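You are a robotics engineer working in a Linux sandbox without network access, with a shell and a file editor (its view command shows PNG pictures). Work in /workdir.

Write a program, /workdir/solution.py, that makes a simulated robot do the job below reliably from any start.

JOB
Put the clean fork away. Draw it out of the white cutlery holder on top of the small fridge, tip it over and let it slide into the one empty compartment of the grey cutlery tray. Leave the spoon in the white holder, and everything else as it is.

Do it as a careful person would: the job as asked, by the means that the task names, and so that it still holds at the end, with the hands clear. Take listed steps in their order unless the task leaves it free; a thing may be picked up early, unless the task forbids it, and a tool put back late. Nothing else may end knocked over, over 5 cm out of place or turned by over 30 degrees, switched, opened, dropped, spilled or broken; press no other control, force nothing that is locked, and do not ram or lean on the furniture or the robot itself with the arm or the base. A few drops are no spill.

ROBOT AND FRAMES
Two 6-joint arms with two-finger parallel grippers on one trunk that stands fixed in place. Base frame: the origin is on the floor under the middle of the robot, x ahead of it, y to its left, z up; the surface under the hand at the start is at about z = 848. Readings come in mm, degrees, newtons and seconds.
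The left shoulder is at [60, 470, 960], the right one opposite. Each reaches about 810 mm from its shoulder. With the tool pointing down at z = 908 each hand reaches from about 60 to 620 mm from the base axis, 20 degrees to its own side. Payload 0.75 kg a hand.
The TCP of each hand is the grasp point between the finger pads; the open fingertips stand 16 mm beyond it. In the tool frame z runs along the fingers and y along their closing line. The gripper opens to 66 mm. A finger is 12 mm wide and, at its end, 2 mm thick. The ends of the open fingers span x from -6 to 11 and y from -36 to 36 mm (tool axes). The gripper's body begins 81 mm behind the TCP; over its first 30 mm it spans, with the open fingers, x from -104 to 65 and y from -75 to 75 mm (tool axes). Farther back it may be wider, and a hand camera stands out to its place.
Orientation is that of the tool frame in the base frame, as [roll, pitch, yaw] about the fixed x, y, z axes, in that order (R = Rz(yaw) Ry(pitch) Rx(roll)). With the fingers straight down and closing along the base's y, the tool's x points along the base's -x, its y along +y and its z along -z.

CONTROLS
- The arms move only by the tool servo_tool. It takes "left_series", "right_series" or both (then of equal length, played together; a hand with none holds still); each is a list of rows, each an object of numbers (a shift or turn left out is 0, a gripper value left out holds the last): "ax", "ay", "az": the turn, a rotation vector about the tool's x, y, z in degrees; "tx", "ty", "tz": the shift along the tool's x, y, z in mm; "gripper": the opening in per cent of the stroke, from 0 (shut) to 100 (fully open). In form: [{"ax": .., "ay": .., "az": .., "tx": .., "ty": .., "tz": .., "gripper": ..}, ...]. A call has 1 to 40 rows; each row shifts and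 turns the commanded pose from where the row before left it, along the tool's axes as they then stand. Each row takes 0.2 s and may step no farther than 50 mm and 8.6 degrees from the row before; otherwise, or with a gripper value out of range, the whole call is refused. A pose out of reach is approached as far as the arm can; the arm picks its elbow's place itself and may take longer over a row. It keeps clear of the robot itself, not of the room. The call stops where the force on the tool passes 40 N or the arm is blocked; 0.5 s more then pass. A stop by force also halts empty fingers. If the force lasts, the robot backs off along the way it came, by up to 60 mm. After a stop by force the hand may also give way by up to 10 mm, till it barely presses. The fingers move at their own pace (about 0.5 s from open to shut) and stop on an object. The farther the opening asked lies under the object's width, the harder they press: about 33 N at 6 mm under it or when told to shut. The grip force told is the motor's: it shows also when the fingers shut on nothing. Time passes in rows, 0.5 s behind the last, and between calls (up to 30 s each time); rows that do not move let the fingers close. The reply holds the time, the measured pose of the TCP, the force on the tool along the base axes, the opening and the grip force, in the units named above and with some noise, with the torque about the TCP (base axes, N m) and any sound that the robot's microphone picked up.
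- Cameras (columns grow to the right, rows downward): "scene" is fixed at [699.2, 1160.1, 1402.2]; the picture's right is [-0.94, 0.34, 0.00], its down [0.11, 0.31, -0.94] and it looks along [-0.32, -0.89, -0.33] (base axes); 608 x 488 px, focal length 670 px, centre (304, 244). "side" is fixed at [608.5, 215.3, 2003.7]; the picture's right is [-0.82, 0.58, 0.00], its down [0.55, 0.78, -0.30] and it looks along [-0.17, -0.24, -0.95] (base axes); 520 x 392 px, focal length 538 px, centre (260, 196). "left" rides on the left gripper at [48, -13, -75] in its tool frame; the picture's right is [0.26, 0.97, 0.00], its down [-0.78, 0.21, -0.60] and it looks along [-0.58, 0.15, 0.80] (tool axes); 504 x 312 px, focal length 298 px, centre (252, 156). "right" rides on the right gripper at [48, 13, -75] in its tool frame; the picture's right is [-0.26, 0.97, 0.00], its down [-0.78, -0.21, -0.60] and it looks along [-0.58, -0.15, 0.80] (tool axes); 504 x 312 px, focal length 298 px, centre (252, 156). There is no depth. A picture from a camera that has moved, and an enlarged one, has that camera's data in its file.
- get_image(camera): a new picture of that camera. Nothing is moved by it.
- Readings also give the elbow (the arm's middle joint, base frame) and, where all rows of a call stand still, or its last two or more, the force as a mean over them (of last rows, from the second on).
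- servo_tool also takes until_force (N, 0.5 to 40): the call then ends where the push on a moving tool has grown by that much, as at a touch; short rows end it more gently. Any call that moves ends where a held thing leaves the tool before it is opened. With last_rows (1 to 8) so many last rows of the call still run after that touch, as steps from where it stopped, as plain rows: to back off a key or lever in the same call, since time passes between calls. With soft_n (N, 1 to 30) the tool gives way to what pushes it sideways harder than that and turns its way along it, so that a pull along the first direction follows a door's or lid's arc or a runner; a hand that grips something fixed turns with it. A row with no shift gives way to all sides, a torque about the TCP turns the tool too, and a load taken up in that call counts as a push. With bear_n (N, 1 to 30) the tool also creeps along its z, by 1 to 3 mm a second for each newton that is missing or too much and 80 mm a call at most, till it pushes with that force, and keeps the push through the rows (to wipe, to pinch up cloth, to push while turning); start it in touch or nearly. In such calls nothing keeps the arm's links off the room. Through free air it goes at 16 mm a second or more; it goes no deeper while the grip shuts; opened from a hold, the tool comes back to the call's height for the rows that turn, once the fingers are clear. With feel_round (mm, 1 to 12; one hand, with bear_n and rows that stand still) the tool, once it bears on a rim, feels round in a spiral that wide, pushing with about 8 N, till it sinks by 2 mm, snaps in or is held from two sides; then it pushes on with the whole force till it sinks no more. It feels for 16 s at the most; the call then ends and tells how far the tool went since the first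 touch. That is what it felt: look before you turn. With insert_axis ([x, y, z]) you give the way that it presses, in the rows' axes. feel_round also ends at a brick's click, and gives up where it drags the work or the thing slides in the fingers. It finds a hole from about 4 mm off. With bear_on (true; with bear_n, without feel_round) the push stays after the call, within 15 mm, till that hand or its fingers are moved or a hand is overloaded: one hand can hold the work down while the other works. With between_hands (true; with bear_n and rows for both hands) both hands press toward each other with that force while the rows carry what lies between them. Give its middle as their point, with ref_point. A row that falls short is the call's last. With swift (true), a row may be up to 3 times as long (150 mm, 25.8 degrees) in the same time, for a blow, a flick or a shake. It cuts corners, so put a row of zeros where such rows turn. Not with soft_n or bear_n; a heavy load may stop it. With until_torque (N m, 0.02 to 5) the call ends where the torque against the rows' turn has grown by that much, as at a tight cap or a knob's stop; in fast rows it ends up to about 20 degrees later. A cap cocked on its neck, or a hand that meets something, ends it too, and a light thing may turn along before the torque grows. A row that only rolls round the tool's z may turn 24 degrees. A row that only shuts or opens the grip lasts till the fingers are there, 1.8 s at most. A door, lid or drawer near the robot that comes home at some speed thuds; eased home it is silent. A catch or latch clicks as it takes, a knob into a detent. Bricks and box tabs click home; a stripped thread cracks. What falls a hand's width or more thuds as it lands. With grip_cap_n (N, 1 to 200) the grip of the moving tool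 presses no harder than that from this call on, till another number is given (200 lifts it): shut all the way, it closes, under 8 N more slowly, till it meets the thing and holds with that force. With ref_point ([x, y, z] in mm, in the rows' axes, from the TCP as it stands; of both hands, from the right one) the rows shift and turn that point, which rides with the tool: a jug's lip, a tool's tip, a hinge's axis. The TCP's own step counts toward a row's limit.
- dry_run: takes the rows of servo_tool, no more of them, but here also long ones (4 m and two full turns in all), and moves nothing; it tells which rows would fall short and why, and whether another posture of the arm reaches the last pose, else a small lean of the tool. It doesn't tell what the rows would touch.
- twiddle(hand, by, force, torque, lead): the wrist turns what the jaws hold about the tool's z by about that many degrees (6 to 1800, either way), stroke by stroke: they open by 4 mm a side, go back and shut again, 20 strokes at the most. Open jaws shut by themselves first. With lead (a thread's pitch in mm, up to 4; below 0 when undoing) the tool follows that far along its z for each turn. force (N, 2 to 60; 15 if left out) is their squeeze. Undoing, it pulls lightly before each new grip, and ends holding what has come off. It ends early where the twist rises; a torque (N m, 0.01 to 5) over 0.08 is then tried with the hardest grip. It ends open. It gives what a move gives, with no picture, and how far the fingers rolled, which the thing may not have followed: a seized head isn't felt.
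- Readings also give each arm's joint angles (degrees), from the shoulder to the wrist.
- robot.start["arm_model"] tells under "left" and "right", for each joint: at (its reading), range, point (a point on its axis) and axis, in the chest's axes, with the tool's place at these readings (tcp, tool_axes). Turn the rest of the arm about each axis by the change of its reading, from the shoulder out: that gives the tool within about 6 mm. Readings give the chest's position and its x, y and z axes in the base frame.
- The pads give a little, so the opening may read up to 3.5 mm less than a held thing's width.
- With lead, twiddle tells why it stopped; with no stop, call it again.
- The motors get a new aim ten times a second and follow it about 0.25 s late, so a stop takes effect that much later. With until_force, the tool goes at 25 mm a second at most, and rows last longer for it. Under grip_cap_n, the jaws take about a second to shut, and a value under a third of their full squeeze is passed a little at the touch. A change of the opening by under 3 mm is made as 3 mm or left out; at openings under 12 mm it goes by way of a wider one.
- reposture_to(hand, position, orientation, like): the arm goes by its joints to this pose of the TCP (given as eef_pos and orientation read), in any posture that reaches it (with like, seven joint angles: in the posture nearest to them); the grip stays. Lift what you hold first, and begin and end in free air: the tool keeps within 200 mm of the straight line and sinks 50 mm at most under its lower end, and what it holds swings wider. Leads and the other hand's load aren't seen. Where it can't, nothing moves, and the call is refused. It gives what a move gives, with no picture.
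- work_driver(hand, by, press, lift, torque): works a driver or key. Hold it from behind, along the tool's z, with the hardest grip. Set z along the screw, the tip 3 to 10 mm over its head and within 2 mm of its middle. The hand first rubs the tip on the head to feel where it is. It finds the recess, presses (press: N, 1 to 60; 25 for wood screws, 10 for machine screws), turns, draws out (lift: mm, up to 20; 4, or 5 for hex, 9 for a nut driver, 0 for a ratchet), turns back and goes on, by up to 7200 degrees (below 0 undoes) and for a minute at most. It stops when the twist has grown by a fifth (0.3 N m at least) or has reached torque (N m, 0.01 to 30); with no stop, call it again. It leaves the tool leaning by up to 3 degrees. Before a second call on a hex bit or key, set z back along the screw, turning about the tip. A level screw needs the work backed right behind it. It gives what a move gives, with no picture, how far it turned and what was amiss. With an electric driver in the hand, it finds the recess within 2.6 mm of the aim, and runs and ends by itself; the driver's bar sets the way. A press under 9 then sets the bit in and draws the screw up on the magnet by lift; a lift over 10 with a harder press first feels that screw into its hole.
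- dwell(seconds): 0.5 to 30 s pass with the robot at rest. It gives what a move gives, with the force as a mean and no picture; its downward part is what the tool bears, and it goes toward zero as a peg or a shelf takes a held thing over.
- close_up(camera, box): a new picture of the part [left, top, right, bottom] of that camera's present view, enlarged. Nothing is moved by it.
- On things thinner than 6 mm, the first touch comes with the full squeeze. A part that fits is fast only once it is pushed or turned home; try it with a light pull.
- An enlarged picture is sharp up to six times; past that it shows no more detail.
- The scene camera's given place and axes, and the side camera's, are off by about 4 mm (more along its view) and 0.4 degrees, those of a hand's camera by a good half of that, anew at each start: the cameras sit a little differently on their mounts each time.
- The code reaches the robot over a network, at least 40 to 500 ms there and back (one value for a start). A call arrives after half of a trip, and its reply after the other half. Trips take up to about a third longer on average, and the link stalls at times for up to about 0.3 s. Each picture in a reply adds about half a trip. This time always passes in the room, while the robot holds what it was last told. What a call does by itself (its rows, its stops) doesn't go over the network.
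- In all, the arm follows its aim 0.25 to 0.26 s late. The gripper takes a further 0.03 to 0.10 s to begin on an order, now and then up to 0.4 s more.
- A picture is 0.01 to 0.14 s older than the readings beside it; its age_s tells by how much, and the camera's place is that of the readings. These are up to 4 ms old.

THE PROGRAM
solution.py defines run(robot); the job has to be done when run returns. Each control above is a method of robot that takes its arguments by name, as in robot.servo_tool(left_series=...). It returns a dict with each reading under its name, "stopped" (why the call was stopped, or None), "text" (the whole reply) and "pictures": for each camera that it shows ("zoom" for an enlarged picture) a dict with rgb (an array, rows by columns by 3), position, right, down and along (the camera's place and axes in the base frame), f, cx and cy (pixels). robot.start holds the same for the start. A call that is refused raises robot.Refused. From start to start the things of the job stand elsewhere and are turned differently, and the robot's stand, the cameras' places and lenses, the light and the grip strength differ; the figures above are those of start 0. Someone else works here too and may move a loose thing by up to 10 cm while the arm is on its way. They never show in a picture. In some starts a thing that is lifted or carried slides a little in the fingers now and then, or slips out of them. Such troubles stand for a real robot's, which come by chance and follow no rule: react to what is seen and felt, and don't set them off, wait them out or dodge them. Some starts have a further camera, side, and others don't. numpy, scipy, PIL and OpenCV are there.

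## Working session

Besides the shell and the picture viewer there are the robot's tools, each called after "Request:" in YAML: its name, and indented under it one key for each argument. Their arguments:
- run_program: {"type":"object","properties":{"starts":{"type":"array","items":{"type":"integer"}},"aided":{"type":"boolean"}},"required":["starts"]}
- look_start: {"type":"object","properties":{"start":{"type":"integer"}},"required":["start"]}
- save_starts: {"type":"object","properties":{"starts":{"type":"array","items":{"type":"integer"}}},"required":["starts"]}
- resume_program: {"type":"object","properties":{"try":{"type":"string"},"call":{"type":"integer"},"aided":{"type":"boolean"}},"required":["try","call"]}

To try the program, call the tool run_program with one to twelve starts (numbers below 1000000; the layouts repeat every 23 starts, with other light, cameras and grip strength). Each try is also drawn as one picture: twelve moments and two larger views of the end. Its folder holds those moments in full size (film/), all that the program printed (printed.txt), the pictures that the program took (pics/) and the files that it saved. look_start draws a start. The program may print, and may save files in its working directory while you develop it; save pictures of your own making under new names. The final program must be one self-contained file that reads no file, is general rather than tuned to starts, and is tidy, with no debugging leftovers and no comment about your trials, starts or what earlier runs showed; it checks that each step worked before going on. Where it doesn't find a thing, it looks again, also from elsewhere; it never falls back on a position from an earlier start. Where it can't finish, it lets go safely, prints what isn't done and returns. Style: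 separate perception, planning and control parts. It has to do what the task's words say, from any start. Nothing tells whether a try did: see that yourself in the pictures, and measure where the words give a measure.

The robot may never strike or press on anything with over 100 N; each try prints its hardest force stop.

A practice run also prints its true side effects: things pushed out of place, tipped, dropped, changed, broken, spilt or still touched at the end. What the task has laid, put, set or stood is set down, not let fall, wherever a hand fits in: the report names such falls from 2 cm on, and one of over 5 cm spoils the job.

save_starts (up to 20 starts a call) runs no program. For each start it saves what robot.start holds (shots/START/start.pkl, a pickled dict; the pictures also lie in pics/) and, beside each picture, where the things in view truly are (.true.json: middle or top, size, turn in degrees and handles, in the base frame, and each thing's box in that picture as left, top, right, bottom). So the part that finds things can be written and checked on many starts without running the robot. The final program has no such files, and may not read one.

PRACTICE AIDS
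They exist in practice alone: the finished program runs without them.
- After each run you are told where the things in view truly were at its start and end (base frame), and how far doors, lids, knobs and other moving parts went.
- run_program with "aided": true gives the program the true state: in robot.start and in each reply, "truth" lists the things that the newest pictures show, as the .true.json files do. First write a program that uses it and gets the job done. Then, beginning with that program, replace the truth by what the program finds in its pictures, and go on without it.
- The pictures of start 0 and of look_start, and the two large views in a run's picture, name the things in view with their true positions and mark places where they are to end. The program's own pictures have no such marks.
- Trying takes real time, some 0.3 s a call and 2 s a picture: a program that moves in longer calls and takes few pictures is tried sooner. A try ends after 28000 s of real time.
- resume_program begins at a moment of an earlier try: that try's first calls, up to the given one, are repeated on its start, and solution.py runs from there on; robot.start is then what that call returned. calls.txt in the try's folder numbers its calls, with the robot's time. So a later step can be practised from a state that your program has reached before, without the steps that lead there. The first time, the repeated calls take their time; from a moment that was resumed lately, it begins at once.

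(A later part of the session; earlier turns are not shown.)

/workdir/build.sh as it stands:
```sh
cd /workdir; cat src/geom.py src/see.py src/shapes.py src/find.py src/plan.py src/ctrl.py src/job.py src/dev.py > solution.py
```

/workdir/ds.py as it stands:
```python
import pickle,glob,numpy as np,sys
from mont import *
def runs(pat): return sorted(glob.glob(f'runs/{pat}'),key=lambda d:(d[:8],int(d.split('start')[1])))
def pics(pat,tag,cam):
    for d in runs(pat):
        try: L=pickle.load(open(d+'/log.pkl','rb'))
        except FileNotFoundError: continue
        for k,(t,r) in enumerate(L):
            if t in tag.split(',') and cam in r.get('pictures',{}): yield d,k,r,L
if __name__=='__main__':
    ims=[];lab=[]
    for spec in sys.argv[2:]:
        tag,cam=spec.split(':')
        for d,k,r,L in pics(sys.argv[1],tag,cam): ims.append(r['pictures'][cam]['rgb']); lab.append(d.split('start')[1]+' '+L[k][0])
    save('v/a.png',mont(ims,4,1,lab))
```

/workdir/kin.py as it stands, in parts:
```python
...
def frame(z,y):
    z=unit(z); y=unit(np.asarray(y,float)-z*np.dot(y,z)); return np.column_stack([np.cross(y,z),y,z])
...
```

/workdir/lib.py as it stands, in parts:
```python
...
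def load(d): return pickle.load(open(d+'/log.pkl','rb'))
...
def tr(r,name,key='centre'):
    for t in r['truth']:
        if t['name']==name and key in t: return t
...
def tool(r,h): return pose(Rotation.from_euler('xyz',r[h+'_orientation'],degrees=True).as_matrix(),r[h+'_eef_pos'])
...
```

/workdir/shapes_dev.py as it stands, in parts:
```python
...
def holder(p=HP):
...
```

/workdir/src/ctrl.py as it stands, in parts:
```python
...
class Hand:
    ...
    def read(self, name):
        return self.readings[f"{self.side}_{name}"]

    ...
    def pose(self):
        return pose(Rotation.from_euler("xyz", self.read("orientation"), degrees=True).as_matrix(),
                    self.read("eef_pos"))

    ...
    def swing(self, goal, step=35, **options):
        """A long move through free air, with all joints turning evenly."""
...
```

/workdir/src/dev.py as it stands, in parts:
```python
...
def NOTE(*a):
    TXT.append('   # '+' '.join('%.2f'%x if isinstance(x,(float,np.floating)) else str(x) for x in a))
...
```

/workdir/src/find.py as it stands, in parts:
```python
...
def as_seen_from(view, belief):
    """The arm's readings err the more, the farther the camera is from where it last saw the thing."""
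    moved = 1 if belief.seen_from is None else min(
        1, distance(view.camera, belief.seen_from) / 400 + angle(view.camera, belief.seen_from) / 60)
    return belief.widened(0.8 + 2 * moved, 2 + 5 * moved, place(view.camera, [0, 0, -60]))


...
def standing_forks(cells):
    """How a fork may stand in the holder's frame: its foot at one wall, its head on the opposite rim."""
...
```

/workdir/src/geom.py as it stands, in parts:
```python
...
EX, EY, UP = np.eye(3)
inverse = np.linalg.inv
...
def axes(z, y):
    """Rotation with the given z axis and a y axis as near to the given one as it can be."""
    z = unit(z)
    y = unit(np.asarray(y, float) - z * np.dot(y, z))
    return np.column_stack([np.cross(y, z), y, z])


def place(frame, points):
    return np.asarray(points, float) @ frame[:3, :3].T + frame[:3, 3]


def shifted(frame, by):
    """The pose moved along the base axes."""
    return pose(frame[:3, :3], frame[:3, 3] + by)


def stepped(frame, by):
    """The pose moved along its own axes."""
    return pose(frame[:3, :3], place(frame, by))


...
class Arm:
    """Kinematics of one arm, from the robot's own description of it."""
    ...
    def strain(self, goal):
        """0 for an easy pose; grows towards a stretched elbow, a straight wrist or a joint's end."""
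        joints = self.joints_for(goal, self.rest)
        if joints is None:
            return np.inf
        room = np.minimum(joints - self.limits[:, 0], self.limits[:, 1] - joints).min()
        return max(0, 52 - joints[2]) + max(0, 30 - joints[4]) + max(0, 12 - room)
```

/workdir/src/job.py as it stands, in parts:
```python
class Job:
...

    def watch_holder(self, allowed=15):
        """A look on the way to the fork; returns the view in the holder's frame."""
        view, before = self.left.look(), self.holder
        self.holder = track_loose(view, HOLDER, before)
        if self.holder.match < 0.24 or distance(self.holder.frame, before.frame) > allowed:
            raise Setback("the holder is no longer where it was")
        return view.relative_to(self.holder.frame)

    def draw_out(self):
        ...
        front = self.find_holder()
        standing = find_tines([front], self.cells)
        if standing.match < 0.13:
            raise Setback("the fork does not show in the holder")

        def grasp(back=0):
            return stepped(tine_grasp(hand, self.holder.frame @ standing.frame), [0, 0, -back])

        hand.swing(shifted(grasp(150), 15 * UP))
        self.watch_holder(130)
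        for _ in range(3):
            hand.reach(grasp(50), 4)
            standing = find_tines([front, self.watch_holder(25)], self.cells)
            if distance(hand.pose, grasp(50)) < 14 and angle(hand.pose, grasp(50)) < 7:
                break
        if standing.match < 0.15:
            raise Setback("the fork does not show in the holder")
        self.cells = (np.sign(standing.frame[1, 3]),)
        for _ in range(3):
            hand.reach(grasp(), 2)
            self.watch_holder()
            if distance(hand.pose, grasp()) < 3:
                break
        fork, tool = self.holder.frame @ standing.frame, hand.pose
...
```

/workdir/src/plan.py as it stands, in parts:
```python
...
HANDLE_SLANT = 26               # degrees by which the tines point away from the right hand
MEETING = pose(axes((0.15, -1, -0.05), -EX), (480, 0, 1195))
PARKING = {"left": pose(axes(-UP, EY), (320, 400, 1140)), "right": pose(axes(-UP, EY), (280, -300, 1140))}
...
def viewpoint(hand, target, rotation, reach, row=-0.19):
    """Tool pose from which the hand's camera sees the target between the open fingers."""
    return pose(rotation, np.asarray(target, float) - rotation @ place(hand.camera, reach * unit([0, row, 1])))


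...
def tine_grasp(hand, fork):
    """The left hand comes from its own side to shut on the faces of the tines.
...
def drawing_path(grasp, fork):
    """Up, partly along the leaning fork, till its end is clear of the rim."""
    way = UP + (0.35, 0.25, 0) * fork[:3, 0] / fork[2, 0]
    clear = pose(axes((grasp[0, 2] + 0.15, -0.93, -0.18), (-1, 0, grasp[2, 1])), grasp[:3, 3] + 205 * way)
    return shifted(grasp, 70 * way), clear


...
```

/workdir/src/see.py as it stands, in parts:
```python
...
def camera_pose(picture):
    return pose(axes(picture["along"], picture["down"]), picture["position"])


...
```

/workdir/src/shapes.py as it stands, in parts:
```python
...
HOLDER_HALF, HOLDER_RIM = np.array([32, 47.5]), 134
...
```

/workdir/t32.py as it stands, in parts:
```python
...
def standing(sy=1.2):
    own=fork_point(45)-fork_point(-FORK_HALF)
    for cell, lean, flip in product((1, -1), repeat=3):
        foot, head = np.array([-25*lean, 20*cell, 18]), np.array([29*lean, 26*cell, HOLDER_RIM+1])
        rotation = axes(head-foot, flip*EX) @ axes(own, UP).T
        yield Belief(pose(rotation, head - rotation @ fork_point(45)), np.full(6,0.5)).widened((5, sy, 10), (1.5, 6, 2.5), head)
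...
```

Request:
run_program:
  starts: [40,44,47,52,53,54,55,56,57,58,59,60]
  aided: true

```text
start 40: the program ran to its end; ended at 98 s after 62 calls; force stops 0; side effects: none; picture: runs/013_start40/film.png
truly, at the start (base frame, mm): fork middle [562.0, 136.0, 947.0], turned 160.0 degrees; cutlery tray top [601.0, -122.0, 854.0], turned 90.0 degrees; tablespoon middle [560.0, 95.0, 951.0], turned -175.0 degrees; bottle opener middle [426.0, -250.0, 866.0], turned 94.0 degrees; teaspoon middle [542.0, -1.0, 861.0], turned 180.0 degrees; spoon middle [588.0, -197.0, 863.0], turned 179.0 degrees; cutlery tray middle [568.0, -170.0, 870.0], turned 90.0 degrees; spoon middle [618.0, -240.0, 863.0], turned -179.0 degrees; spoon middle [602.0, -278.0, 885.0], turned 89.0 degrees; cutlery holder middle [568.0, 110.0, 917.0], turned 90.0 degrees
truly, at the end (base frame, mm): fork middle [588.0, -106.0, 861.0], turned 8.0 degrees; cutlery tray top [601.0, -122.0, 854.0], turned 90.0 degrees; tablespoon middle [559.0, 95.0, 951.0], turned -174.0 degrees; bottle opener middle [426.0, -250.0, 866.0], turned 94.0 degrees; cutlery tray middle [568.0, -170.0, 870.0], turned 90.0 degrees; spoon middle [588.0, -197.0, 863.0], turned 179.0 degrees; teaspoon middle [542.0, -1.0, 861.0], turned -180.0 degrees; spoon middle [618.0, -240.0, 863.0], turned -179.0 degrees; spoon middle [602.0, -278.0, 885.0], turned 89.0 degrees; teaspoon middle [658.0, -52.0, 861.0], turned -180.0 degrees; teaspoon middle [660.0, -22.0, 861.0], turned -180.0 degrees; cutlery holder middle [567.0, 111.0, 917.0], turned 91.0 degrees
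truly, parts that move: light switch rocker turns from -7 (shut) to 7 (open) degrees: 7 at the start, 7 to 7 on the way, 7 at the end

start 44: the program ran to its end; ended at 95 s after 57 calls; force stops 0; side effects: none; picture: runs/013_start44/film.png
truly, at the start (base frame, mm): fork middle [562.0, 136.0, 947.0], turned 160.0 degrees; cutlery tray top [601.0, -122.0, 854.0], turned 90.0 degrees; tablespoon middle [560.0, 95.0, 951.0], turned -175.0 degrees; bottle opener middle [426.0, -250.0, 866.0], turned 94.0 degrees; teaspoon middle [542.0, -1.0, 861.0], turned -180.0 degrees; spoon middle [588.0, -197.0, 863.0], turned 179.0 degrees; cutlery tray middle [568.0, -170.0, 870.0], turned 90.0 degrees; cutlery holder middle [568.0, 110.0, 917.0], turned 90.0 degrees; spoon middle [618.0, -240.0, 863.0], turned -179.0 degrees; spoon middle [602.0, -278.0, 885.0], turned 89.0 degrees; teaspoon middle [658.0, -52.0, 861.0], turned -180.0 degrees; teaspoon middle [660.0, -22.0, 861.0], turned -180.0 degrees
truly, at the end (base frame, mm): fork middle [595.0, -117.0, 861.0], turned -2.0 degrees; cutlery tray top [601.0, -122.0, 854.0], turned 90.0 degrees; tablespoon middle [558.0, 96.0, 951.0], turned -174.0 degrees; bottle opener middle [426.0, -250.0, 866.0], turned 94.0 degrees; spoon middle [588.0, -197.0, 863.0], turned 179.0 degrees; cutlery tray middle [568.0, -170.0, 870.0], turned 90.0 degrees; teaspoon middle [542.0, -1.0, 861.0], turned -180.0 degrees; spoon middle [618.0, -240.0, 863.0], turned -179.0 degrees; spoon middle [602.0, -278.0, 885.0], turned 89.0 degrees; teaspoon middle [658.0, -52.0, 861.0], turned -180.0 degrees; teaspoon middle [660.0, -22.0, 861.0], turned -180.0 degrees; cutlery holder middle [566.0, 111.0, 917.0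], turned 91.0 degrees
truly, parts that move: light switch rocker turns from -7 (shut) to 7 (open) degrees: 7 at the start, 7 to 7 on the way, 7 at the end

start 47: the program ran to its end; ended at 117 s after 69 calls; force stops 0; side effects: none; picture: runs/013_start47/film.png
truly, at the start (base frame, mm): fork middle [522.0, 136.0, 947.0], turned 160.0 degrees; cutlery tray top [561.0, -122.0, 854.0], turned 90.0 degrees; tablespoon middle [520.0, 95.0, 951.0], turned -175.0 degrees; bottle opener middle [386.0, -250.0, 866.0], turned 94.0 degrees; teaspoon middle [502.0, -1.0, 861.0], turned 180.0 degrees; spoon middle [548.0, -197.0, 863.0], turned 179.0 degrees; cutlery tray middle [528.0, -170.0, 870.0], turned 90.0 degrees; spoon middle [578.0, -240.0, 863.0], turned -179.0 degrees; spoon middle [562.0, -278.0, 885.0], turned 89.0 degrees; cutlery holder middle [528.0, 110.0, 917.0], turned 90.0 degrees; teaspoon middle [618.0, -52.0, 861.0], turned -180.0 degrees; teaspoon middle [620.0, -22.0, 861.0], turned -180.0 degrees
truly, at the end (base frame, mm): fork middle [522.0, 136.0, 947.0], turned 160.0 degrees; cutlery tray top [561.0, -122.0, 854.0], turned 90.0 degrees; tablespoon middle [520.0, 95.0, 951.0], turned -175.0 degrees; cutlery holder middle [528.0, 110.0, 917.0], turned 90.0 degrees; bottle opener middle [386.0, -250.0, 866.0], turned 94.0 degrees; teaspoon middle [502.0, -1.0, 861.0], turned 180.0 degrees; teaspoon middle [620.0, -22.0, 861.0], turned -180.0 degrees; spoon middle [548.0, -197.0, 863.0], turned 179.0 degrees; spoon middle [562.0, -278.0, 885.0], turned 89.0 degrees; spoon middle [578.0, -240.0, 863.0], turned -179.0 degrees; teaspoon middle [618.0, -52.0, 861.0], turned -180.0 degrees; cutlery tray middle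 [528.0, -170.0, 870.0], turned 90.0 degrees
Setback: the holder is no longer where it was
Setback: the holder is no longer where it was
Setback: the holder is no longer where it was
Setback: the holder is no longer where it was
Not done

start 52: the program ran to its end; ended at 90 s after 61 calls; force stops 0; side effects: none; picture: runs/013_start52/film.png
truly, at the start (base frame, mm): fork middle [512.0, 86.0, 947.0], turned 160.0 degrees; cutlery tray top [551.0, -172.0, 854.0], turned 90.0 degrees; tablespoon middle [510.0, 45.0, 951.0], turned -175.0 degrees; teaspoon middle [492.0, -51.0, 861.0], turned 180.0 degrees; bottle opener middle [376.0, -300.0, 866.0], turned 94.0 degrees; cutlery tray middle [518.0, -220.0, 870.0], turned 90.0 degrees; spoon middle [538.0, -247.0, 863.0], turned 179.0 degrees; cutlery holder middle [518.0, 60.0, 917.0], turned 90.0 degrees; teaspoon middle [608.0, -102.0, 861.0], turned -180.0 degrees; spoon middle [568.0, -290.0, 863.0], turned -179.0 degrees; teaspoon middle [610.0, -72.0, 861.0], turned -180.0 degrees; spoon middle [552.0, -328.0, 885.0], turned 89.0 degrees
truly, at the end (base frame, mm): fork middle [549.0, -166.0, 861.0], turned 1.0 degrees; cutlery tray top [551.0, -172.0, 854.0], turned 90.0 degrees; tablespoon middle [510.0, 45.0, 951.0], turned -175.0 degrees; bottle opener middle [376.0, -300.0, 866.0], turned 94.0 degrees; cutlery tray middle [518.0, -220.0, 870.0], turned 90.0 degrees; spoon middle [538.0, -247.0, 863.0], turned 179.0 degrees; teaspoon middle [492.0, -51.0, 861.0], turned 180.0 degrees; spoon middle [568.0, -290.0, 863.0], turned -179.0 degrees; spoon middle [552.0, -328.0, 885.0], turned 89.0 degrees; teaspoon middle [608.0, -102.0, 861.0], turned -180.0 degrees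; teaspoon middle [610.0, -72.0, 861.0], turned -180.0 degrees; cutlery holder middle [518.0, 60.0, 917.0], turned 90.0 degrees

start 53: the program ran to its end; ended at 104 s after 56 calls; force stops 0; side effects: none; picture: runs/013_start53/film.png
truly, at the start (base frame, mm): fork middle [606.0, 173.0, 941.0], turned 153.0 degrees; cutlery tray top [643.0, -91.0, 854.0], turned 90.0 degrees; tablespoon middle [603.0, 136.0, 948.0], turned 173.0 degrees; bottle opener middle [468.0, -219.0, 866.0], turned 94.0 degrees; teaspoon middle [584.0, 30.0, 861.0], turned 180.0 degrees; spoon middle [630.0, -166.0, 863.0], turned 179.0 degrees; cutlery tray middle [610.0, -139.0, 870.0], turned 90.0 degrees; spoon middle [660.0, -209.0, 863.0], turned -179.0 degrees; spoon middle [644.0, -247.0, 885.0], turned 89.0 degrees
truly, at the end (base frame, mm): fork middle [618.0, -89.0, 861.0], turned 3.0 degrees; cutlery tray top [641.0, -92.0, 854.0], turned 90.0 degrees; tablespoon middle [603.0, 135.0, 948.0], turned 171.0 degrees; bottle opener middle [467.0, -221.0, 866.0], turned 94.0 degrees; spoon middle [629.0, -167.0, 863.0], turned 179.0 degrees; cutlery tray middle [608.0, -140.0, 870.0], turned 90.0 degrees; teaspoon middle [581.0, 28.0, 861.0], turned -180.0 degrees; spoon middle [659.0, -210.0, 863.0], turned -179.0 degrees; spoon middle [643.0, -248.0, 885.0], turned 90.0 degrees; teaspoon middle [698.0, -22.0, 861.0], turned -180.0 degrees; teaspoon middle [699.0, 8.0, 861.0], turned -180.0 degrees; cutlery holder middle [611.0, 145.0, 914.0], turned 88.0 degrees
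truly, parts that move: light switch rocker turns from -7 (shut) to 7 (open) degrees: 7 at the start, 7 to 7 on the way, 7 at the end

start 54: the program ran to its end; ended at 87 s after 57 calls; force stops 0; side effects: none; picture: runs/013_start54/film.png
truly, at the start (base frame, mm): fork middle [639.0, 136.0, 947.0], turned 160.0 degrees; cutlery tray top [678.0, -122.0, 854.0], turned 90.0 degrees; tablespoon middle [637.0, 95.0, 951.0], turned -175.0 degrees; bottle opener middle [503.0, -250.0, 866.0], turned 94.0 degrees; teaspoon middle [619.0, -1.0, 861.0], turned 180.0 degrees; cutlery holder middle [645.0, 110.0, 917.0], turned 90.0 degrees; spoon middle [665.0, -197.0, 863.0], turned 179.0 degrees; cutlery tray middle [645.0, -170.0, 870.0], turned 90.0 degrees
truly, at the end (base frame, mm): fork middle [650.0, -105.0, 861.0], turned 3.0 degrees; cutlery tray top [678.0, -122.0, 854.0], turned 90.0 degrees; tablespoon middle [636.0, 95.0, 951.0], turned -176.0 degrees; bottle opener middle [503.0, -250.0, 866.0], turned 94.0 degrees; cutlery tray middle [645.0, -170.0, 870.0], turned 90.0 degrees; spoon middle [665.0, -197.0, 863.0], turned 179.0 degrees; teaspoon middle [619.0, -1.0, 861.0], turned 180.0 degrees; spoon middle [695.0, -240.0, 863.0], turned -179.0 degrees; spoon middle [679.0, -278.0, 885.0], turned 89.0 degrees; teaspoon middle [735.0, -52.0, 861.0], turned -180.0 degrees; teaspoon middle [737.0, -22.0, 861.0], turned -180.0 degrees; cutlery holder middle [644.0, 110.0, 917.0], turned 89.0 degrees
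truly, parts that move: light switch rocker turns from -7 (shut) to 7 (open) degrees: 7 at the start, 7 to 7 on the way, 7 at the end

start 55: the program ran to its end; ended at 85 s after 53 calls; force stops 0; side effects: none; picture: runs/013_start55/film.png
truly, at the start (base frame, mm): fork middle [574.0, 86.0, 947.0], turned 160.0 degrees; cutlery tray top [613.0, -172.0, 854.0], turned 90.0 degrees; tablespoon middle [572.0, 45.0, 951.0], turned -175.0 degrees; bottle opener middle [438.0, -300.0, 866.0], turned 94.0 degrees; teaspoon middle [554.0, -51.0, 861.0], turned 180.0 degrees; spoon middle [600.0, -247.0, 863.0], turned 179.0 degrees; cutlery tray middle [580.0, -220.0, 870.0], turned 90.0 degrees; spoon middle [630.0, -290.0, 863.0], turned -179.0 degrees; spoon middle [614.0, -328.0, 885.0], turned 89.0 degrees; cutlery holder middle [580.0, 60.0, 917.0], turned 90.0 degrees; teaspoon middle [670.0, -102.0, 861.0], turned -180.0 degrees; teaspoon middle [672.0, -72.0, 861.0], turned -180.0 degrees
truly, at the end (base frame, mm): fork middle [601.0, -166.0, 861.0], turned 6.0 degrees; cutlery tray top [612.0, -173.0, 854.0], turned 90.0 degrees; tablespoon middle [571.0, 45.0, 951.0], turned -175.0 degrees; bottle opener middle [437.0, -301.0, 866.0], turned 94.0 degrees; spoon middle [599.0, -248.0, 863.0], turned 179.0 degrees; cutlery tray middle [579.0, -221.0, 870.0], turned 90.0 degrees; teaspoon middle [553.0, -52.0, 861.0], turned -180.0 degrees; spoon middle [629.0, -291.0, 863.0], turned -179.0 degrees; spoon middle [613.0, -329.0, 885.0], turned 89.0 degrees; teaspoon middle [669.0, -103.0, 861.0], turned -180.0 degrees; teaspoon middle [671.0, -73.0, 861.0], turned -180.0 degrees; cutlery holder middle [579.0, 60.0, 917.0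], turned 90.0 degrees
truly, parts that move: light switch rocker turns from -7 (shut) to 7 (open) degrees: 7 at the start, 7 to 7 on the way, 7 at the end

start 56: the program ran to its end; ended at 91 s after 62 calls; force stops 0; side effects: none; picture: runs/013_start56/film.png
truly, at the start (base frame, mm): fork middle [604.0, 43.0, 947.0], turned 160.0 degrees; cutlery tray top [643.0, -215.0, 854.0], turned 90.0 degrees; tablespoon middle [602.0, 2.0, 951.0], turned -175.0 degrees; bottle opener middle [468.0, -343.0, 866.0], turned 94.0 degrees; spoon middle [630.0, -290.0, 863.0], turned 179.0 degrees; cutlery tray middle [610.0, -263.0, 870.0], turned 90.0 degrees; teaspoon middle [584.0, -94.0, 861.0], turned 180.0 degrees; spoon middle [660.0, -333.0, 863.0], turned -179.0 degrees; spoon middle [644.0, -371.0, 885.0], turned 89.0 degrees; cutlery holder middle [610.0, 17.0, 917.0], turned 90.0 degrees; teaspoon middle [700.0, -145.0, 861.0], turned -180.0 degrees; teaspoon middle [702.0, -115.0, 861.0], turned -180.0 degrees
truly, at the end (base frame, mm): fork middle [634.0, -204.0, 861.0], turned -1.0 degrees; cutlery tray top [643.0, -215.0, 854.0], turned 90.0 degrees; tablespoon middle [602.0, 2.0, 951.0], turned -174.0 degrees; bottle opener middle [468.0, -343.0, 866.0], turned 94.0 degrees; cutlery tray middle [610.0, -263.0, 870.0], turned 90.0 degrees; spoon middle [630.0, -290.0, 863.0], turned 179.0 degrees; teaspoon middle [584.0, -94.0, 861.0], turned 180.0 degrees; spoon middle [660.0, -333.0, 863.0], turned -179.0 degrees; spoon middle [644.0, -371.0, 885.0], turned 89.0 degrees; teaspoon middle [700.0, -145.0, 861.0], turned -180.0 degrees; teaspoon middle [702.0, -115.0, 861.0], turned -180.0 degrees; cutlery holder middle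 [609.0, 18.0, 917.0], turned 91.0 degrees

start 57: the program ran to its end; ended at 91 s after 64 calls; force stops 0; side effects: none; picture: runs/013_start57/film.png
truly, at the start (base frame, mm): fork middle [601.0, 36.0, 947.0], turned 160.0 degrees; cutlery tray top [640.0, -222.0, 854.0], turned 90.0 degrees; tablespoon middle [599.0, -5.0, 951.0], turned -175.0 degrees; bottle opener middle [465.0, -350.0, 866.0], turned 94.0 degrees; teaspoon middle [581.0, -101.0, 861.0], turned 180.0 degrees; spoon middle [627.0, -297.0, 863.0], turned 179.0 degrees; cutlery tray middle [607.0, -270.0, 870.0], turned 90.0 degrees; cutlery holder middle [607.0, 10.0, 917.0], turned 90.0 degrees; spoon middle [657.0, -340.0, 863.0], turned -179.0 degrees; spoon middle [641.0, -378.0, 885.0], turned 89.0 degrees
truly, at the end (base frame, mm): fork middle [638.0, -214.0, 861.0], turned 3.0 degrees; cutlery tray top [640.0, -222.0, 854.0], turned 90.0 degrees; tablespoon middle [599.0, -5.0, 951.0], turned -175.0 degrees; bottle opener middle [465.0, -350.0, 866.0], turned 94.0 degrees; cutlery tray middle [607.0, -270.0, 870.0], turned 90.0 degrees; spoon middle [627.0, -297.0, 863.0], turned 179.0 degrees; teaspoon middle [581.0, -101.0, 861.0], turned 180.0 degrees; spoon middle [657.0, -340.0, 863.0], turned -179.0 degrees; spoon middle [641.0, -378.0, 885.0], turned 89.0 degrees; teaspoon middle [697.0, -152.0, 861.0], turned -180.0 degrees; teaspoon middle [699.0, -122.0, 861.0], turned -180.0 degrees; cutlery holder middle [607.0, 10.0, 917.0], turned 90.0 degrees

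start 58: the program ran to its end; ended at 111 s after 66 calls; force stops 0; side effects: none; picture: runs/013_start58/film.png
truly, at the start (base frame, mm): fork middle [561.0, 86.0, 947.0], turned 160.0 degrees; cutlery tray top [600.0, -172.0, 854.0], turned 90.0 degrees; tablespoon middle [559.0, 45.0, 951.0], turned -175.0 degrees; bottle opener middle [425.0, -300.0, 866.0], turned 94.0 degrees; teaspoon middle [541.0, -51.0, 861.0], turned 180.0 degrees; spoon middle [587.0, -247.0, 863.0], turned 179.0 degrees; cutlery tray middle [567.0, -220.0, 870.0], turned 90.0 degrees; spoon middle [617.0, -290.0, 863.0], turned -179.0 degrees; spoon middle [601.0, -328.0, 885.0], turned 89.0 degrees; cutlery holder middle [567.0, 60.0, 917.0], turned 90.0 degrees; teaspoon middle [657.0, -102.0, 861.0], turned -180.0 degrees; teaspoon middle [659.0, -72.0, 861.0], turned -180.0 degrees
truly, at the end (base frame, mm): fork middle [591.0, -172.0, 861.0], turned 2.0 degrees; cutlery tray top [600.0, -172.0, 854.0], turned 90.0 degrees; tablespoon middle [559.0, 45.0, 951.0], turned -175.0 degrees; bottle opener middle [425.0, -300.0, 866.0], turned 94.0 degrees; spoon middle [587.0, -247.0, 863.0], turned 179.0 degrees; cutlery tray middle [567.0, -220.0, 870.0], turned 90.0 degrees; teaspoon middle [541.0, -51.0, 861.0], turned 180.0 degrees; spoon middle [617.0, -290.0, 863.0], turned -179.0 degrees; spoon middle [601.0, -328.0, 885.0], turned 89.0 degrees; teaspoon middle [657.0, -102.0, 861.0], turned -180.0 degrees; teaspoon middle [659.0, -72.0, 861.0], turned -180.0 degrees; cutlery holder middle [567.0, 60.0, 917.0], turned 90.0 degrees

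start 59: the program ran to its end; ended at 91 s after 61 calls; force stops 0; side effects: none; picture: runs/013_start59/film.png
truly, at the start (base frame, mm): fork middle [607.0, 86.0, 947.0], turned 160.0 degrees; cutlery tray top [646.0, -172.0, 854.0], turned 90.0 degrees; tablespoon middle [605.0, 45.0, 951.0], turned -175.0 degrees; bottle opener middle [471.0, -300.0, 866.0], turned 94.0 degrees; teaspoon middle [587.0, -51.0, 861.0], turned 180.0 degrees; cutlery holder middle [613.0, 60.0, 917.0], turned 90.0 degrees; cutlery tray middle [613.0, -220.0, 870.0], turned 90.0 degrees; spoon middle [633.0, -247.0, 863.0], turned 179.0 degrees
truly, at the end (base frame, mm): fork middle [639.0, -167.0, 861.0], turned 4.0 degrees; cutlery tray top [646.0, -172.0, 854.0], turned 90.0 degrees; tablespoon middle [605.0, 45.0, 951.0], turned -175.0 degrees; bottle opener middle [471.0, -300.0, 866.0], turned 94.0 degrees; cutlery tray middle [613.0, -220.0, 870.0], turned 90.0 degrees; spoon middle [633.0, -247.0, 863.0], turned 179.0 degrees; teaspoon middle [587.0, -51.0, 861.0], turned 180.0 degrees; spoon middle [663.0, -290.0, 863.0], turned -179.0 degrees; spoon middle [647.0, -328.0, 885.0], turned 89.0 degrees; teaspoon middle [703.0, -102.0, 861.0], turned -180.0 degrees; teaspoon middle [705.0, -72.0, 861.0], turned -180.0 degrees; cutlery holder middle [612.0, 60.0, 917.0], turned 89.0 degrees

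start 60: the program ran to its end; ended at 88 s after 55 calls; force stops 0; side effects: none; picture: runs/013_start60/film.png
truly, at the start (base frame, mm): fork middle [644.0, 136.0, 947.0], turned 160.0 degrees; cutlery tray top [683.0, -122.0, 854.0], turned 90.0 degrees; tablespoon middle [642.0, 95.0, 951.0], turned -175.0 degrees; bottle opener middle [508.0, -250.0, 866.0], turned 94.0 degrees; teaspoon middle [624.0, -1.0, 861.0], turned -180.0 degrees; cutlery holder middle [650.0, 110.0, 917.0], turned 90.0 degrees; spoon middle [670.0, -197.0, 863.0], turned 179.0 degrees; cutlery tray middle [650.0, -170.0, 870.0], turned 90.0 degrees
truly, at the end (base frame, mm): fork middle [651.0, -109.0, 861.0], turned -1.0 degrees; cutlery tray top [683.0, -122.0, 854.0], turned 90.0 degrees; tablespoon middle [642.0, 96.0, 951.0], turned -176.0 degrees; bottle opener middle [508.0, -250.0, 866.0], turned 94.0 degrees; spoon middle [670.0, -197.0, 863.0], turned 179.0 degrees; cutlery tray middle [650.0, -170.0, 870.0], turned 90.0 degrees; teaspoon middle [624.0, -1.0, 861.0], turned -180.0 degrees; spoon middle [700.0, -240.0, 863.0], turned -179.0 degrees; spoon middle [684.0, -278.0, 885.0], turned 89.0 degrees; teaspoon middle [740.0, -52.0, 861.0], turned -180.0 degrees; teaspoon middle [742.0, -22.0, 861.0], turned -180.0 degrees; cutlery holder middle [650.0, 111.0, 917.0], turned 89.0 degrees
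```

```bash
cd /workdir; grep -v 'fit TINES' runs/013_start47/trace.txt | sed -n '10,45p' | cut -c1-130; for s in 40 44 47 52 53 54 55 56 57 58 59 60; do echo == $s $(grep -A2 'watch_holder' runs/013_start$s/trace.txt | grep -A1 watch_holder | grep 'fit HOLDER' | awk '{print $4"/"$6}' | head -5) $(grep '# opening\|# taken\|# lying' runs/013_start$s/trace.txt | cut -c5-50); done; python3 fits.py '013_start47' watch_holder,find_holder - 4
```

```text
5 T12 find_holder:697 left [ 361  189 1131] op 65.9 F [ 0  1 -7]
6 find_holder:698 get_image [('fork', [522, 136, 947], 160, 66), ('holder', [528, 110, 917], 90, 0), ('y tray', [528, -170, 870], 
      fit HOLDER m 0.40 g 0.40 d [-58  26 -22] r [-2  4  2]
      fit HOLDER m 0.40 g 0.40 d [-59  26 -21] r [-2  4  2]
7 T16 find_holder:702 left [ 402  175 1075] op 65.9 F [ 1 -2  7]
8 find_holder:703 get_image [('fork', [522, 136, 947], 160, 66), ('holder', [528, 110, 917], 90, 0), ('y tray', [528, -170, 870], 
      fit HOLDER m 0.40 g 0.35 d [5 2 5] r [0 0 0]
      fit HOLDER m 0.40 g 0.35 d [5 2 5] r [-1  0  0]
9 find_holder:708 close_up [('fork', [522, 136, 947], 160, 66), ('holder', [528, 110, 917], 90, 0), ('y tray', [528, -170, 870], 9
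      fit HOLDER m 0.35 g 0.28 d [-1  1  1] r [0 0 0]
10 T23 draw_out:730 left [ 493  290 1050] op 65.9 F [ 2 -1  5]
11 watch_holder:714 get_image [('fork', [522, 136, 947], 160, 66), ('holder', [528, 110, 917], 90, 0), ('y tray', [528, -170, 870]
      fit HOLDER m 0.17 g 0.14 d [ 9 -6  5] r [-1  0  0]
      fit HOLDER m 0.20 g 0.16 d [10  1 14] r [-3 -2  2]
12 T27  right [ 193 -206 1112] op 65.9 F [2 5 1]
13  get_image [('fork', [522, 136, 947], 160, 66), ('holder', [528, 110, 917], 90, 0), ('y tray', [528, -170, 870], 90, 0)]
14  get_image [('fork', [522, 136, 947], 160, 66), ('holder', [528, 110, 917], 90, 0), ('y tray', [528, -170, 870], 90, 0)]
15  get_image [('fork', [522, 136, 947], 160, 66), ('holder', [528, 110, 917], 90, 0), ('y tray', [528, -170, 870], 90, 0)]
16  get_image [('fork', [522, 136, 947], 160, 66), ('holder', [528, 110, 917], 90, 0), ('y tray', [528, -170, 870], 90, 0)]
17 T30 clear_hands:852 right [ 193 -207 1112] op 65.9 F [0 4 0]
18 T31 clear_hands:852 right [ 280 -304 1140] op 65.9 F [ -8  -4 -12]
19 T32 clear_hands:852 left [ 493  291 1048] op 65.9 F [-3 -1  3]
20 T34 clear_hands:852 left [ 486  375 1083] op 65.9 F [ 0 -1 -9]
21 T38 clear_hands:852 left [ 321  398 1131] op 65.9 F [  1   1 -10]
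22 T40 find_holder:697 left [ 356  194 1141] op 65.9 F [-9 10 -9]
23 find_holder:698 get_image [('fork', [522, 136, 947], 160, 66), ('holder', [528, 110, 917], 90, 0), ('y tray', [528, -170, 870],
      fit HOLDER m 0.41 g 0.40 d [-60  25 -21] r [-2  4  3]
      fit HOLDER m 0.42 g 0.40 d [-59  25 -21] r [-2  4  3]
24 T44 find_holder:702 left [ 400  174 1076] op 65.9 F [ 0 -2  7]
25 find_holder:703 get_image [('fork', [522, 136, 947], 160, 66), ('holder', [528, 110, 917], 90, 0), ('y tray', [528, -170, 870],
      fit HOLDER m 0.40 g 0.35 d [5 3 5] r [-1  0  0]
      fit HOLDER m 0.40 g 0.35 d [5 3 4] r [-1  0 -1]
26 find_holder:708 close_up [('fork', [522, 136, 947], 160, 66), ('holder', [528, 110, 917], 90, 0), ('y tray', [528, -170, 870], 
      fit HOLDER m 0.36 g 0.28 d [-1  1  1] r [0 0 0]
27 T52 draw_out:730 left [ 491  289 1049] op 65.9 F [ 0 -2  3]
28 watch_holder:714 get_image [('fork', [522, 136, 947], 160, 66), ('holder', [528, 110, 917], 90, 0), ('y tray', [528, -170, 870]
== 40 0.36/0.31 0.39/0.34 0.27/0.21 0.29/0.23 opening 3.20 19.50 taken 0.41 [ 0. -1. 4.] 1.60 lying 0.33 0.33 [[-94.0, 4.0, 1.0], [76.0, 26
== 44 0.41/0.34 0.37/0.32 0.31/0.25 opening 2.90 33.30 taken 0.39 [-0. 2. 4.] 0.00 lying 0.38 0.38 [[-90.0, 7.0, 5.0], [82.0, 2.
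== 47 0.17/0.14 0.21/0.16 0.20/0.16 0.23/0.21 0.17/0.14
== 52 0.35/0.27 0.36/0.31 0.36/0.28 opening 2.80 29.90 taken 0.39 [ 1. -1. 6.] 1.10 lying 0.30 0.30 [[-89.0, 5.0, 5.0], [83.0, 6.
== 53 0.36/0.32 0.37/0.35 0.34/0.29 0.29/0.22 opening 3.10 24.10 taken 0.45 [ 1. -0. 2.] 0.00 lying 0.23 0.23 [[-106.0, -1.0, 2.0], [66.0,
== 54 0.39/0.39 0.39/0.35 0.38/0.29 opening 2.90 32.10 taken 0.38 [ 2. -2. 4.] 0.70 lying 0.32 0.32 [[-111.0, 13.0, 3.0], [60.0,
== 55 0.39/0.37 0.39/0.34 0.34/0.27 opening 2.50 32.90 taken 0.39 [ 1. -2. 4.] 0.20 lying 0.26 0.26 [[-94.0, -2.0, 3.0], [77.0, 1
== 56 0.39/0.35 0.33/0.33 0.35/0.31 0.35/0.27 opening 2.70 27.00 taken 0.41 [-0. 0. 5.] 1.10 lying 0.29 0.29 [[-93.0, 13.0, 3.0], [79.0, 9
== 57 0.42/0.42 0.41/0.35 0.35/0.26 0.35/0.26 opening 2.70 29.60 taken 0.39 [ 1. -3. 3.] 0.00 lying 0.32 0.32 [[-88.0, 4.0, 3.0], [84.0, 11
== 58 0.31/0.31 0.36/0.32 0.30/0.23 0.29/0.22 0.29/0.22 opening 3.10 23.80 taken 0.35 [ 1. -1. 3.] 0.70 lying 0.34 0.34 [[-92.0, -3.0, 4.0], [80.0, 3
== 59 0.35/0.35 0.37/0.33 0.36/0.27 opening 3.10 24.40 taken 0.37 [-0. -2. 5.] 0.80 lying 0.25 0.25 [[-91.0, -1.0, 5.0], [80.0, 1
== 60 0.36/0.36 0.34/0.30 0.31/0.25 opening 2.80 32.20 taken 0.35 [-1. -0. 5.] 0.70 lying 0.36 0.36 [[-114.0, 15.0, 5.0], [58.0,
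17
```

View /workdir/v/a.png

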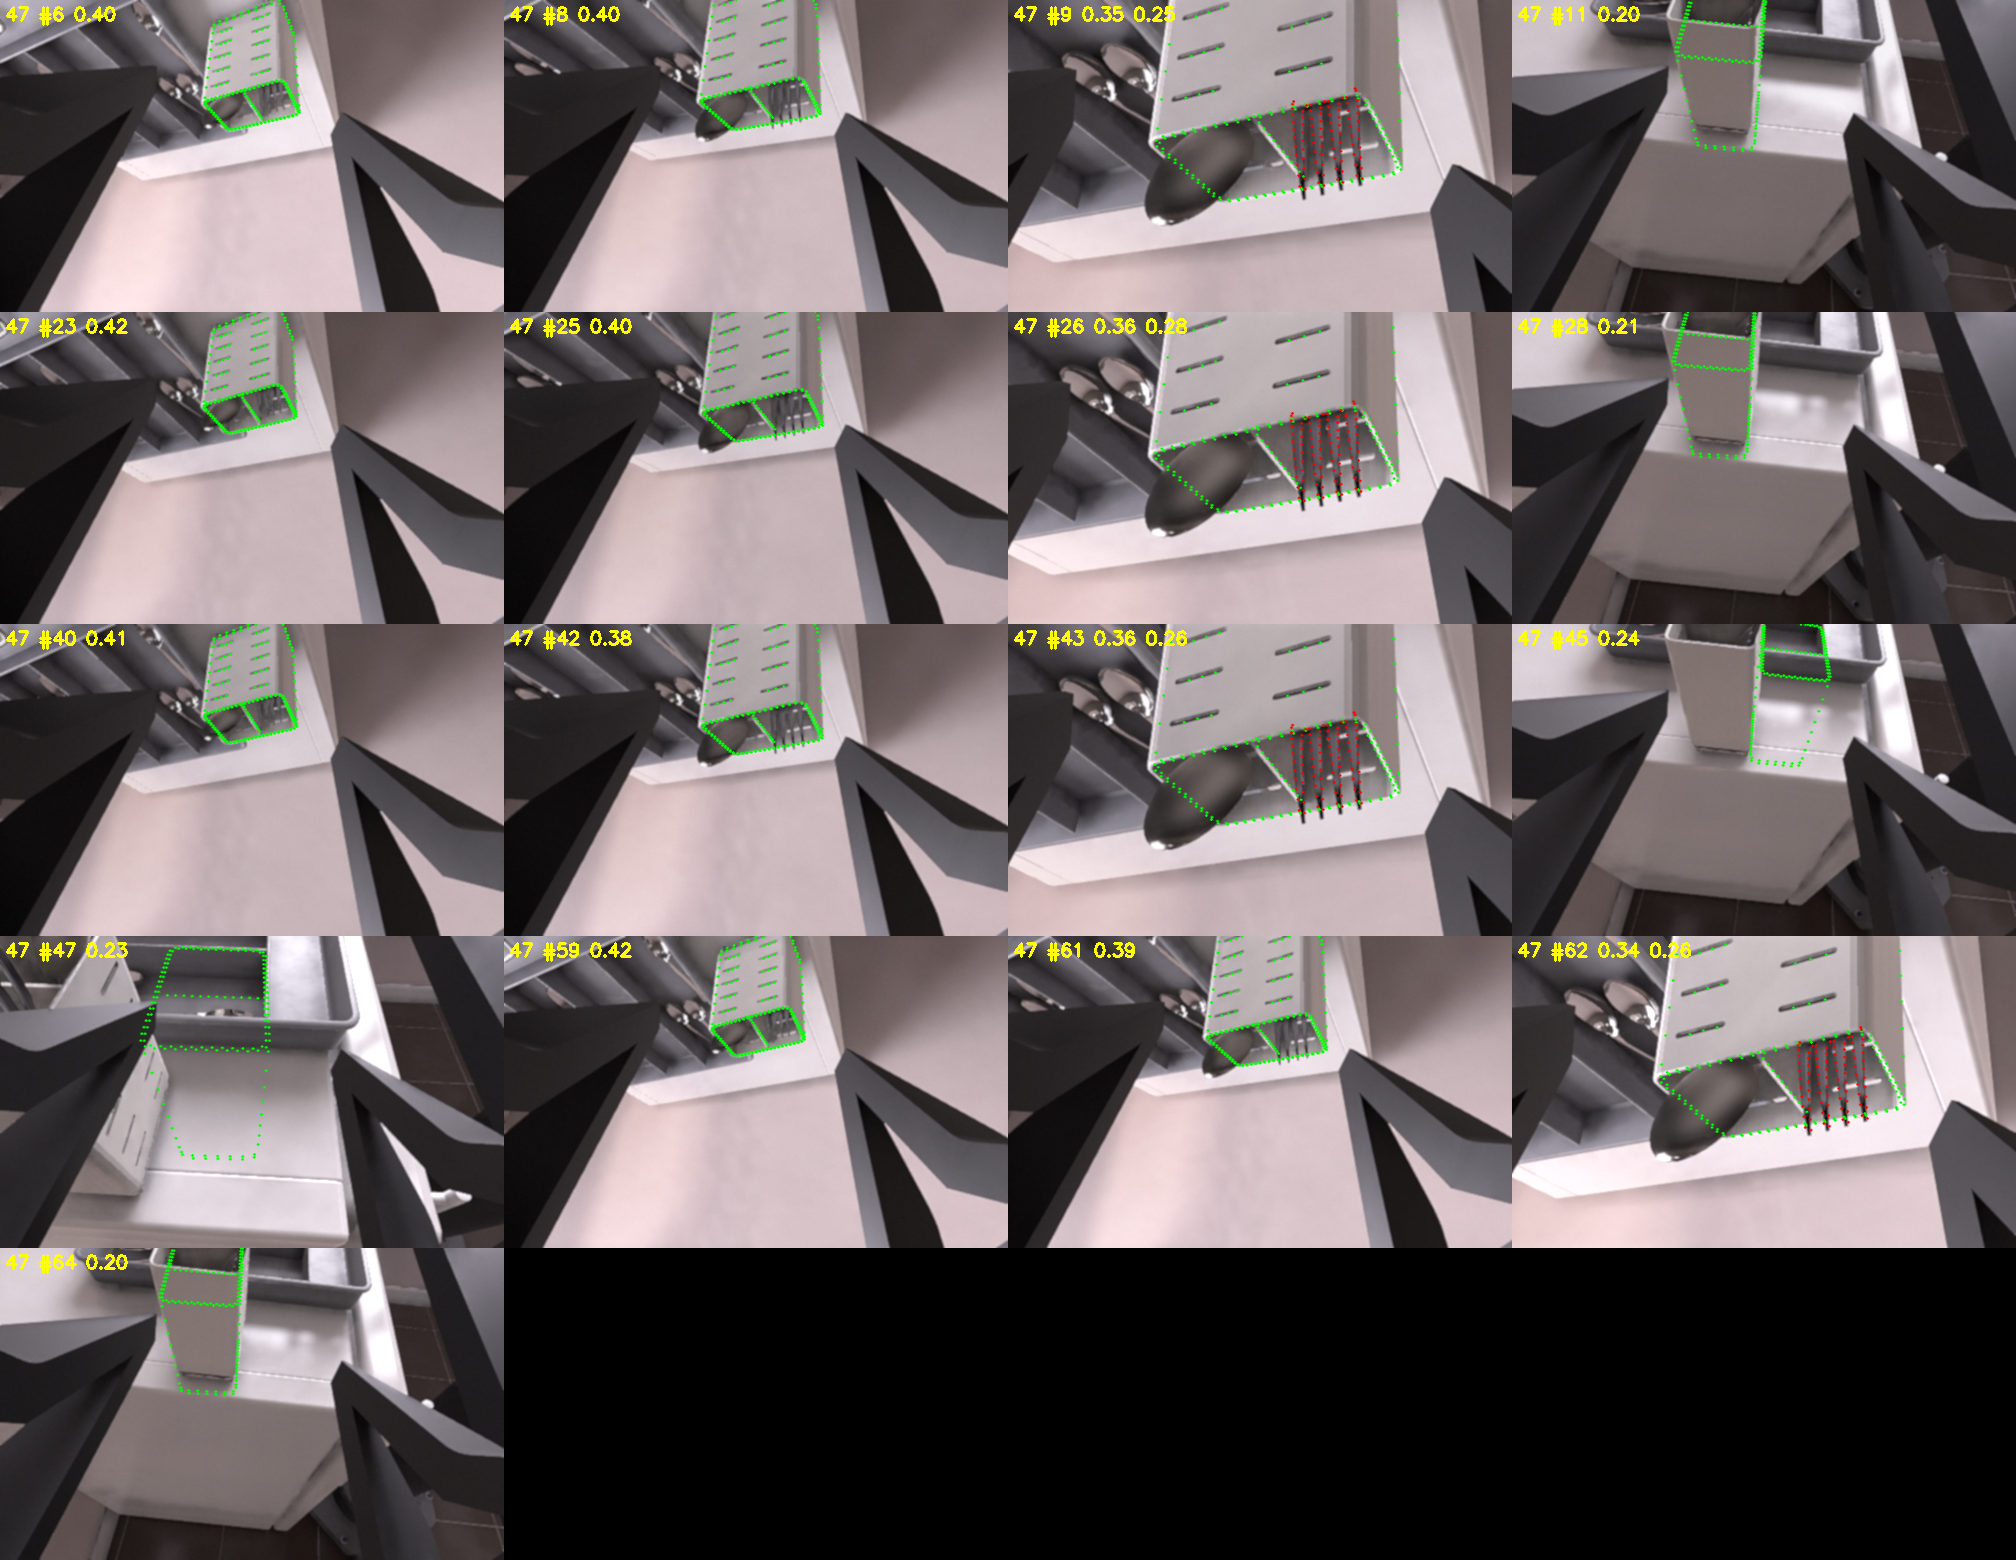

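```bash
cd /workdir; python3 - <<'E'
s=open('src/job.py').read()
s=s.replace('''        hand.swing(shifted(grasp(150), 15 * UP))
        self.watch_holder(130)
''','''        hand.swing(viewpoint(hand, place(self.holder.frame, [-10, 25, HOLDER_RIM]), SIDE_ON, 250))
        self.watch_holder(130, 0.28)
''')
s=s.replace('''def watch_holder(self, allowed=15):''','''def watch_holder(self, allowed=15, needed=0.15):''')
s=s.replace('''if self.holder.match < 0.24 or''','''if self.holder.gain < needed or''')
s=s.replace("self.watch_holder(25)","self.watch_holder(30, 0.22)")
s=s.replace('''        if standing.match < 0.15:''','''        NOTE('standing', standing.match, standing.frame[:3,3].round(), standing.frame[:3,0].round(2), standing.frame[:3,2].round(2))
        if standing.match < 0.16:''')
open('src/job.py','w').write(s)
s=open('src/plan.py').read()
s=s.replace('MEETING =','SIDE_ON = axes((0.36, -0.92, -0.15), -EX)\nMEETING =')
open('src/plan.py','w').write(s)
s=open('src/find.py').read()
s=s.replace("0.8 + 2 * moved, 2 + 5 * moved","0.8 + 2.6 * moved, 2 + 7 * moved")
open('src/find.py','w').write(s)
E
sh build.sh; cat > t35.py <<'E'
from lib import *
from ds import runs
import sys
for d in runs(sys.argv[1]):
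    L=[(t,r) for t,r in load(d) if t not in('fit','start')]
    z=[(tr(r,'fork'),r['readings']['right_eef_pos'][2]) for t,r in L if t.startswith('lay_down') and r.get('pictures')]
    e=[tr(r,'fork') for t,r in L if t.startswith('fork_is_put') and r.get('pictures')]
    if z and e and z[-1][0] and e[-1]: print(d[-3:],'release',z[-1][0]['centre'],z[-1][0]['tilt'],z[-1][1],'end',e[-1]['centre'],e[-1]['tilt'])
E
python3 t35.py '013*'; for s in 40 44 52 53 54 55 56 57 58 59 60; do echo $s $(grep 'fit TINES' runs/013_start$s/trace.txt | awk '{print $6}' | sed -n '3,4p;11,12p;19,20p'); done
python3 - <<'E'
from lib import *
S=pickle.load(open('shots/0/start.pkl','rb'))
class H: pass
h=H(); h.arm=Arm(S,'left'); h.camera=inverse(tool(S,'left'))@camera_pose(S['pictures']['left'])
for hx,hy in((515,60),(528,110),(650,110),(645,60),(610,10),(610,147),(700,50),(450,100),(620,-60)):
    out=[h.arm.strain(viewpoint(h,(hx-10,hy+25,984),SIDE_ON,250))]
    for b in standing_forks((1,)):
        f=pose(np.eye(3),(hx,hy,850))@b.frame; g=tine_grasp(h,f); p=drawing_path(g,f)
        out+=[h.arm.strain(x) for x in(stepped(g,[0,0,-50]),g,p[1])]
    print(hx,hy,np.round(out))
E
```

```text
t40 release [590.0, -105.0, 872.0] 104 876.5 end [588.0, -106.0, 861.0] 125
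t44 release [595.0, -116.0, 884.0] 102 879.8 end [595.0, -117.0, 861.0] 125
t52 release [551.0, -165.0, 875.0] 104 884.3 end [549.0, -166.0, 861.0] 125
t53 release [622.0, -86.0, 874.0] 107 868.6 end [618.0, -89.0, 861.0] 125
t54 release [651.0, -107.0, 877.0] 113 881.3 end [650.0, -105.0, 861.0] 125
t55 release [603.0, -165.0, 872.0] 102 871.2 end [601.0, -166.0, 861.0] 125
t56 release [636.0, -203.0, 876.0] 104 886.3 end [634.0, -204.0, 861.0] 125
t57 release [640.0, -213.0, 881.0] 103 882.6 end [638.0, -214.0, 861.0] 125
t58 release [593.0, -172.0, 876.0] 100 876.0 end [591.0, -172.0, 861.0] 125
t59 release [642.0, -166.0, 878.0] 106 880.5 end [639.0, -167.0, 861.0] 125
t60 release [653.0, -110.0, 875.0] 115 882.1 end [651.0, -109.0, 861.0] 125
40 0.29 0.19 0.25 0.11
44 0.28 0.28 0.22 0.16
52 0.27 0.26 0.23 0.14
53 0.18 0.23 0.20 0.16 0.25 0.13
54 0.28 0.25 0.25 0.16
55 0.26 0.16 0.26 0.11
56 0.17 0.20 0.26 0.16 0.26 0.13
57 0.29 0.25 0.28 0.13
58 0.20 0.16 0.18 0.09
59 0.23 0.21 0.20 0.13
60 0.28 0.23 0.24 0.15
515 60 [ 0.  0.  0. 13.  0.  0. 10.  0.  0.  0.  0.  0.  0.]
528 110 [ 0.  0.  0. 10.  0.  0.  8.  0.  0.  0.  0.  0.  0.]
650 110 [ 0.  2. 18. inf  0. 14. inf  0.  0.  0.  0.  0.  1.]
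645 60 [ 0.  6. 37. inf  3. 27. inf  0.  0.  4.  0.  0.  0.]
610 10 [ 0.  0. 15. inf  0. 12. inf  0.  0.  0.  0.  0.  2.]
610 147 [ 0.  0.  0. inf  0.  0. inf  0.  0.  0.  0.  0.  0.]
700 50 [ 0. inf inf inf inf inf inf  1. 20. 33.  0. 15. 23.]
450 100 [0 0 0 0 0 0 0 0 0 0 0 0 0]
620 -60 [ 0. inf inf inf inf inf inf  0.  5. 18.  0.  2. 14.]
```

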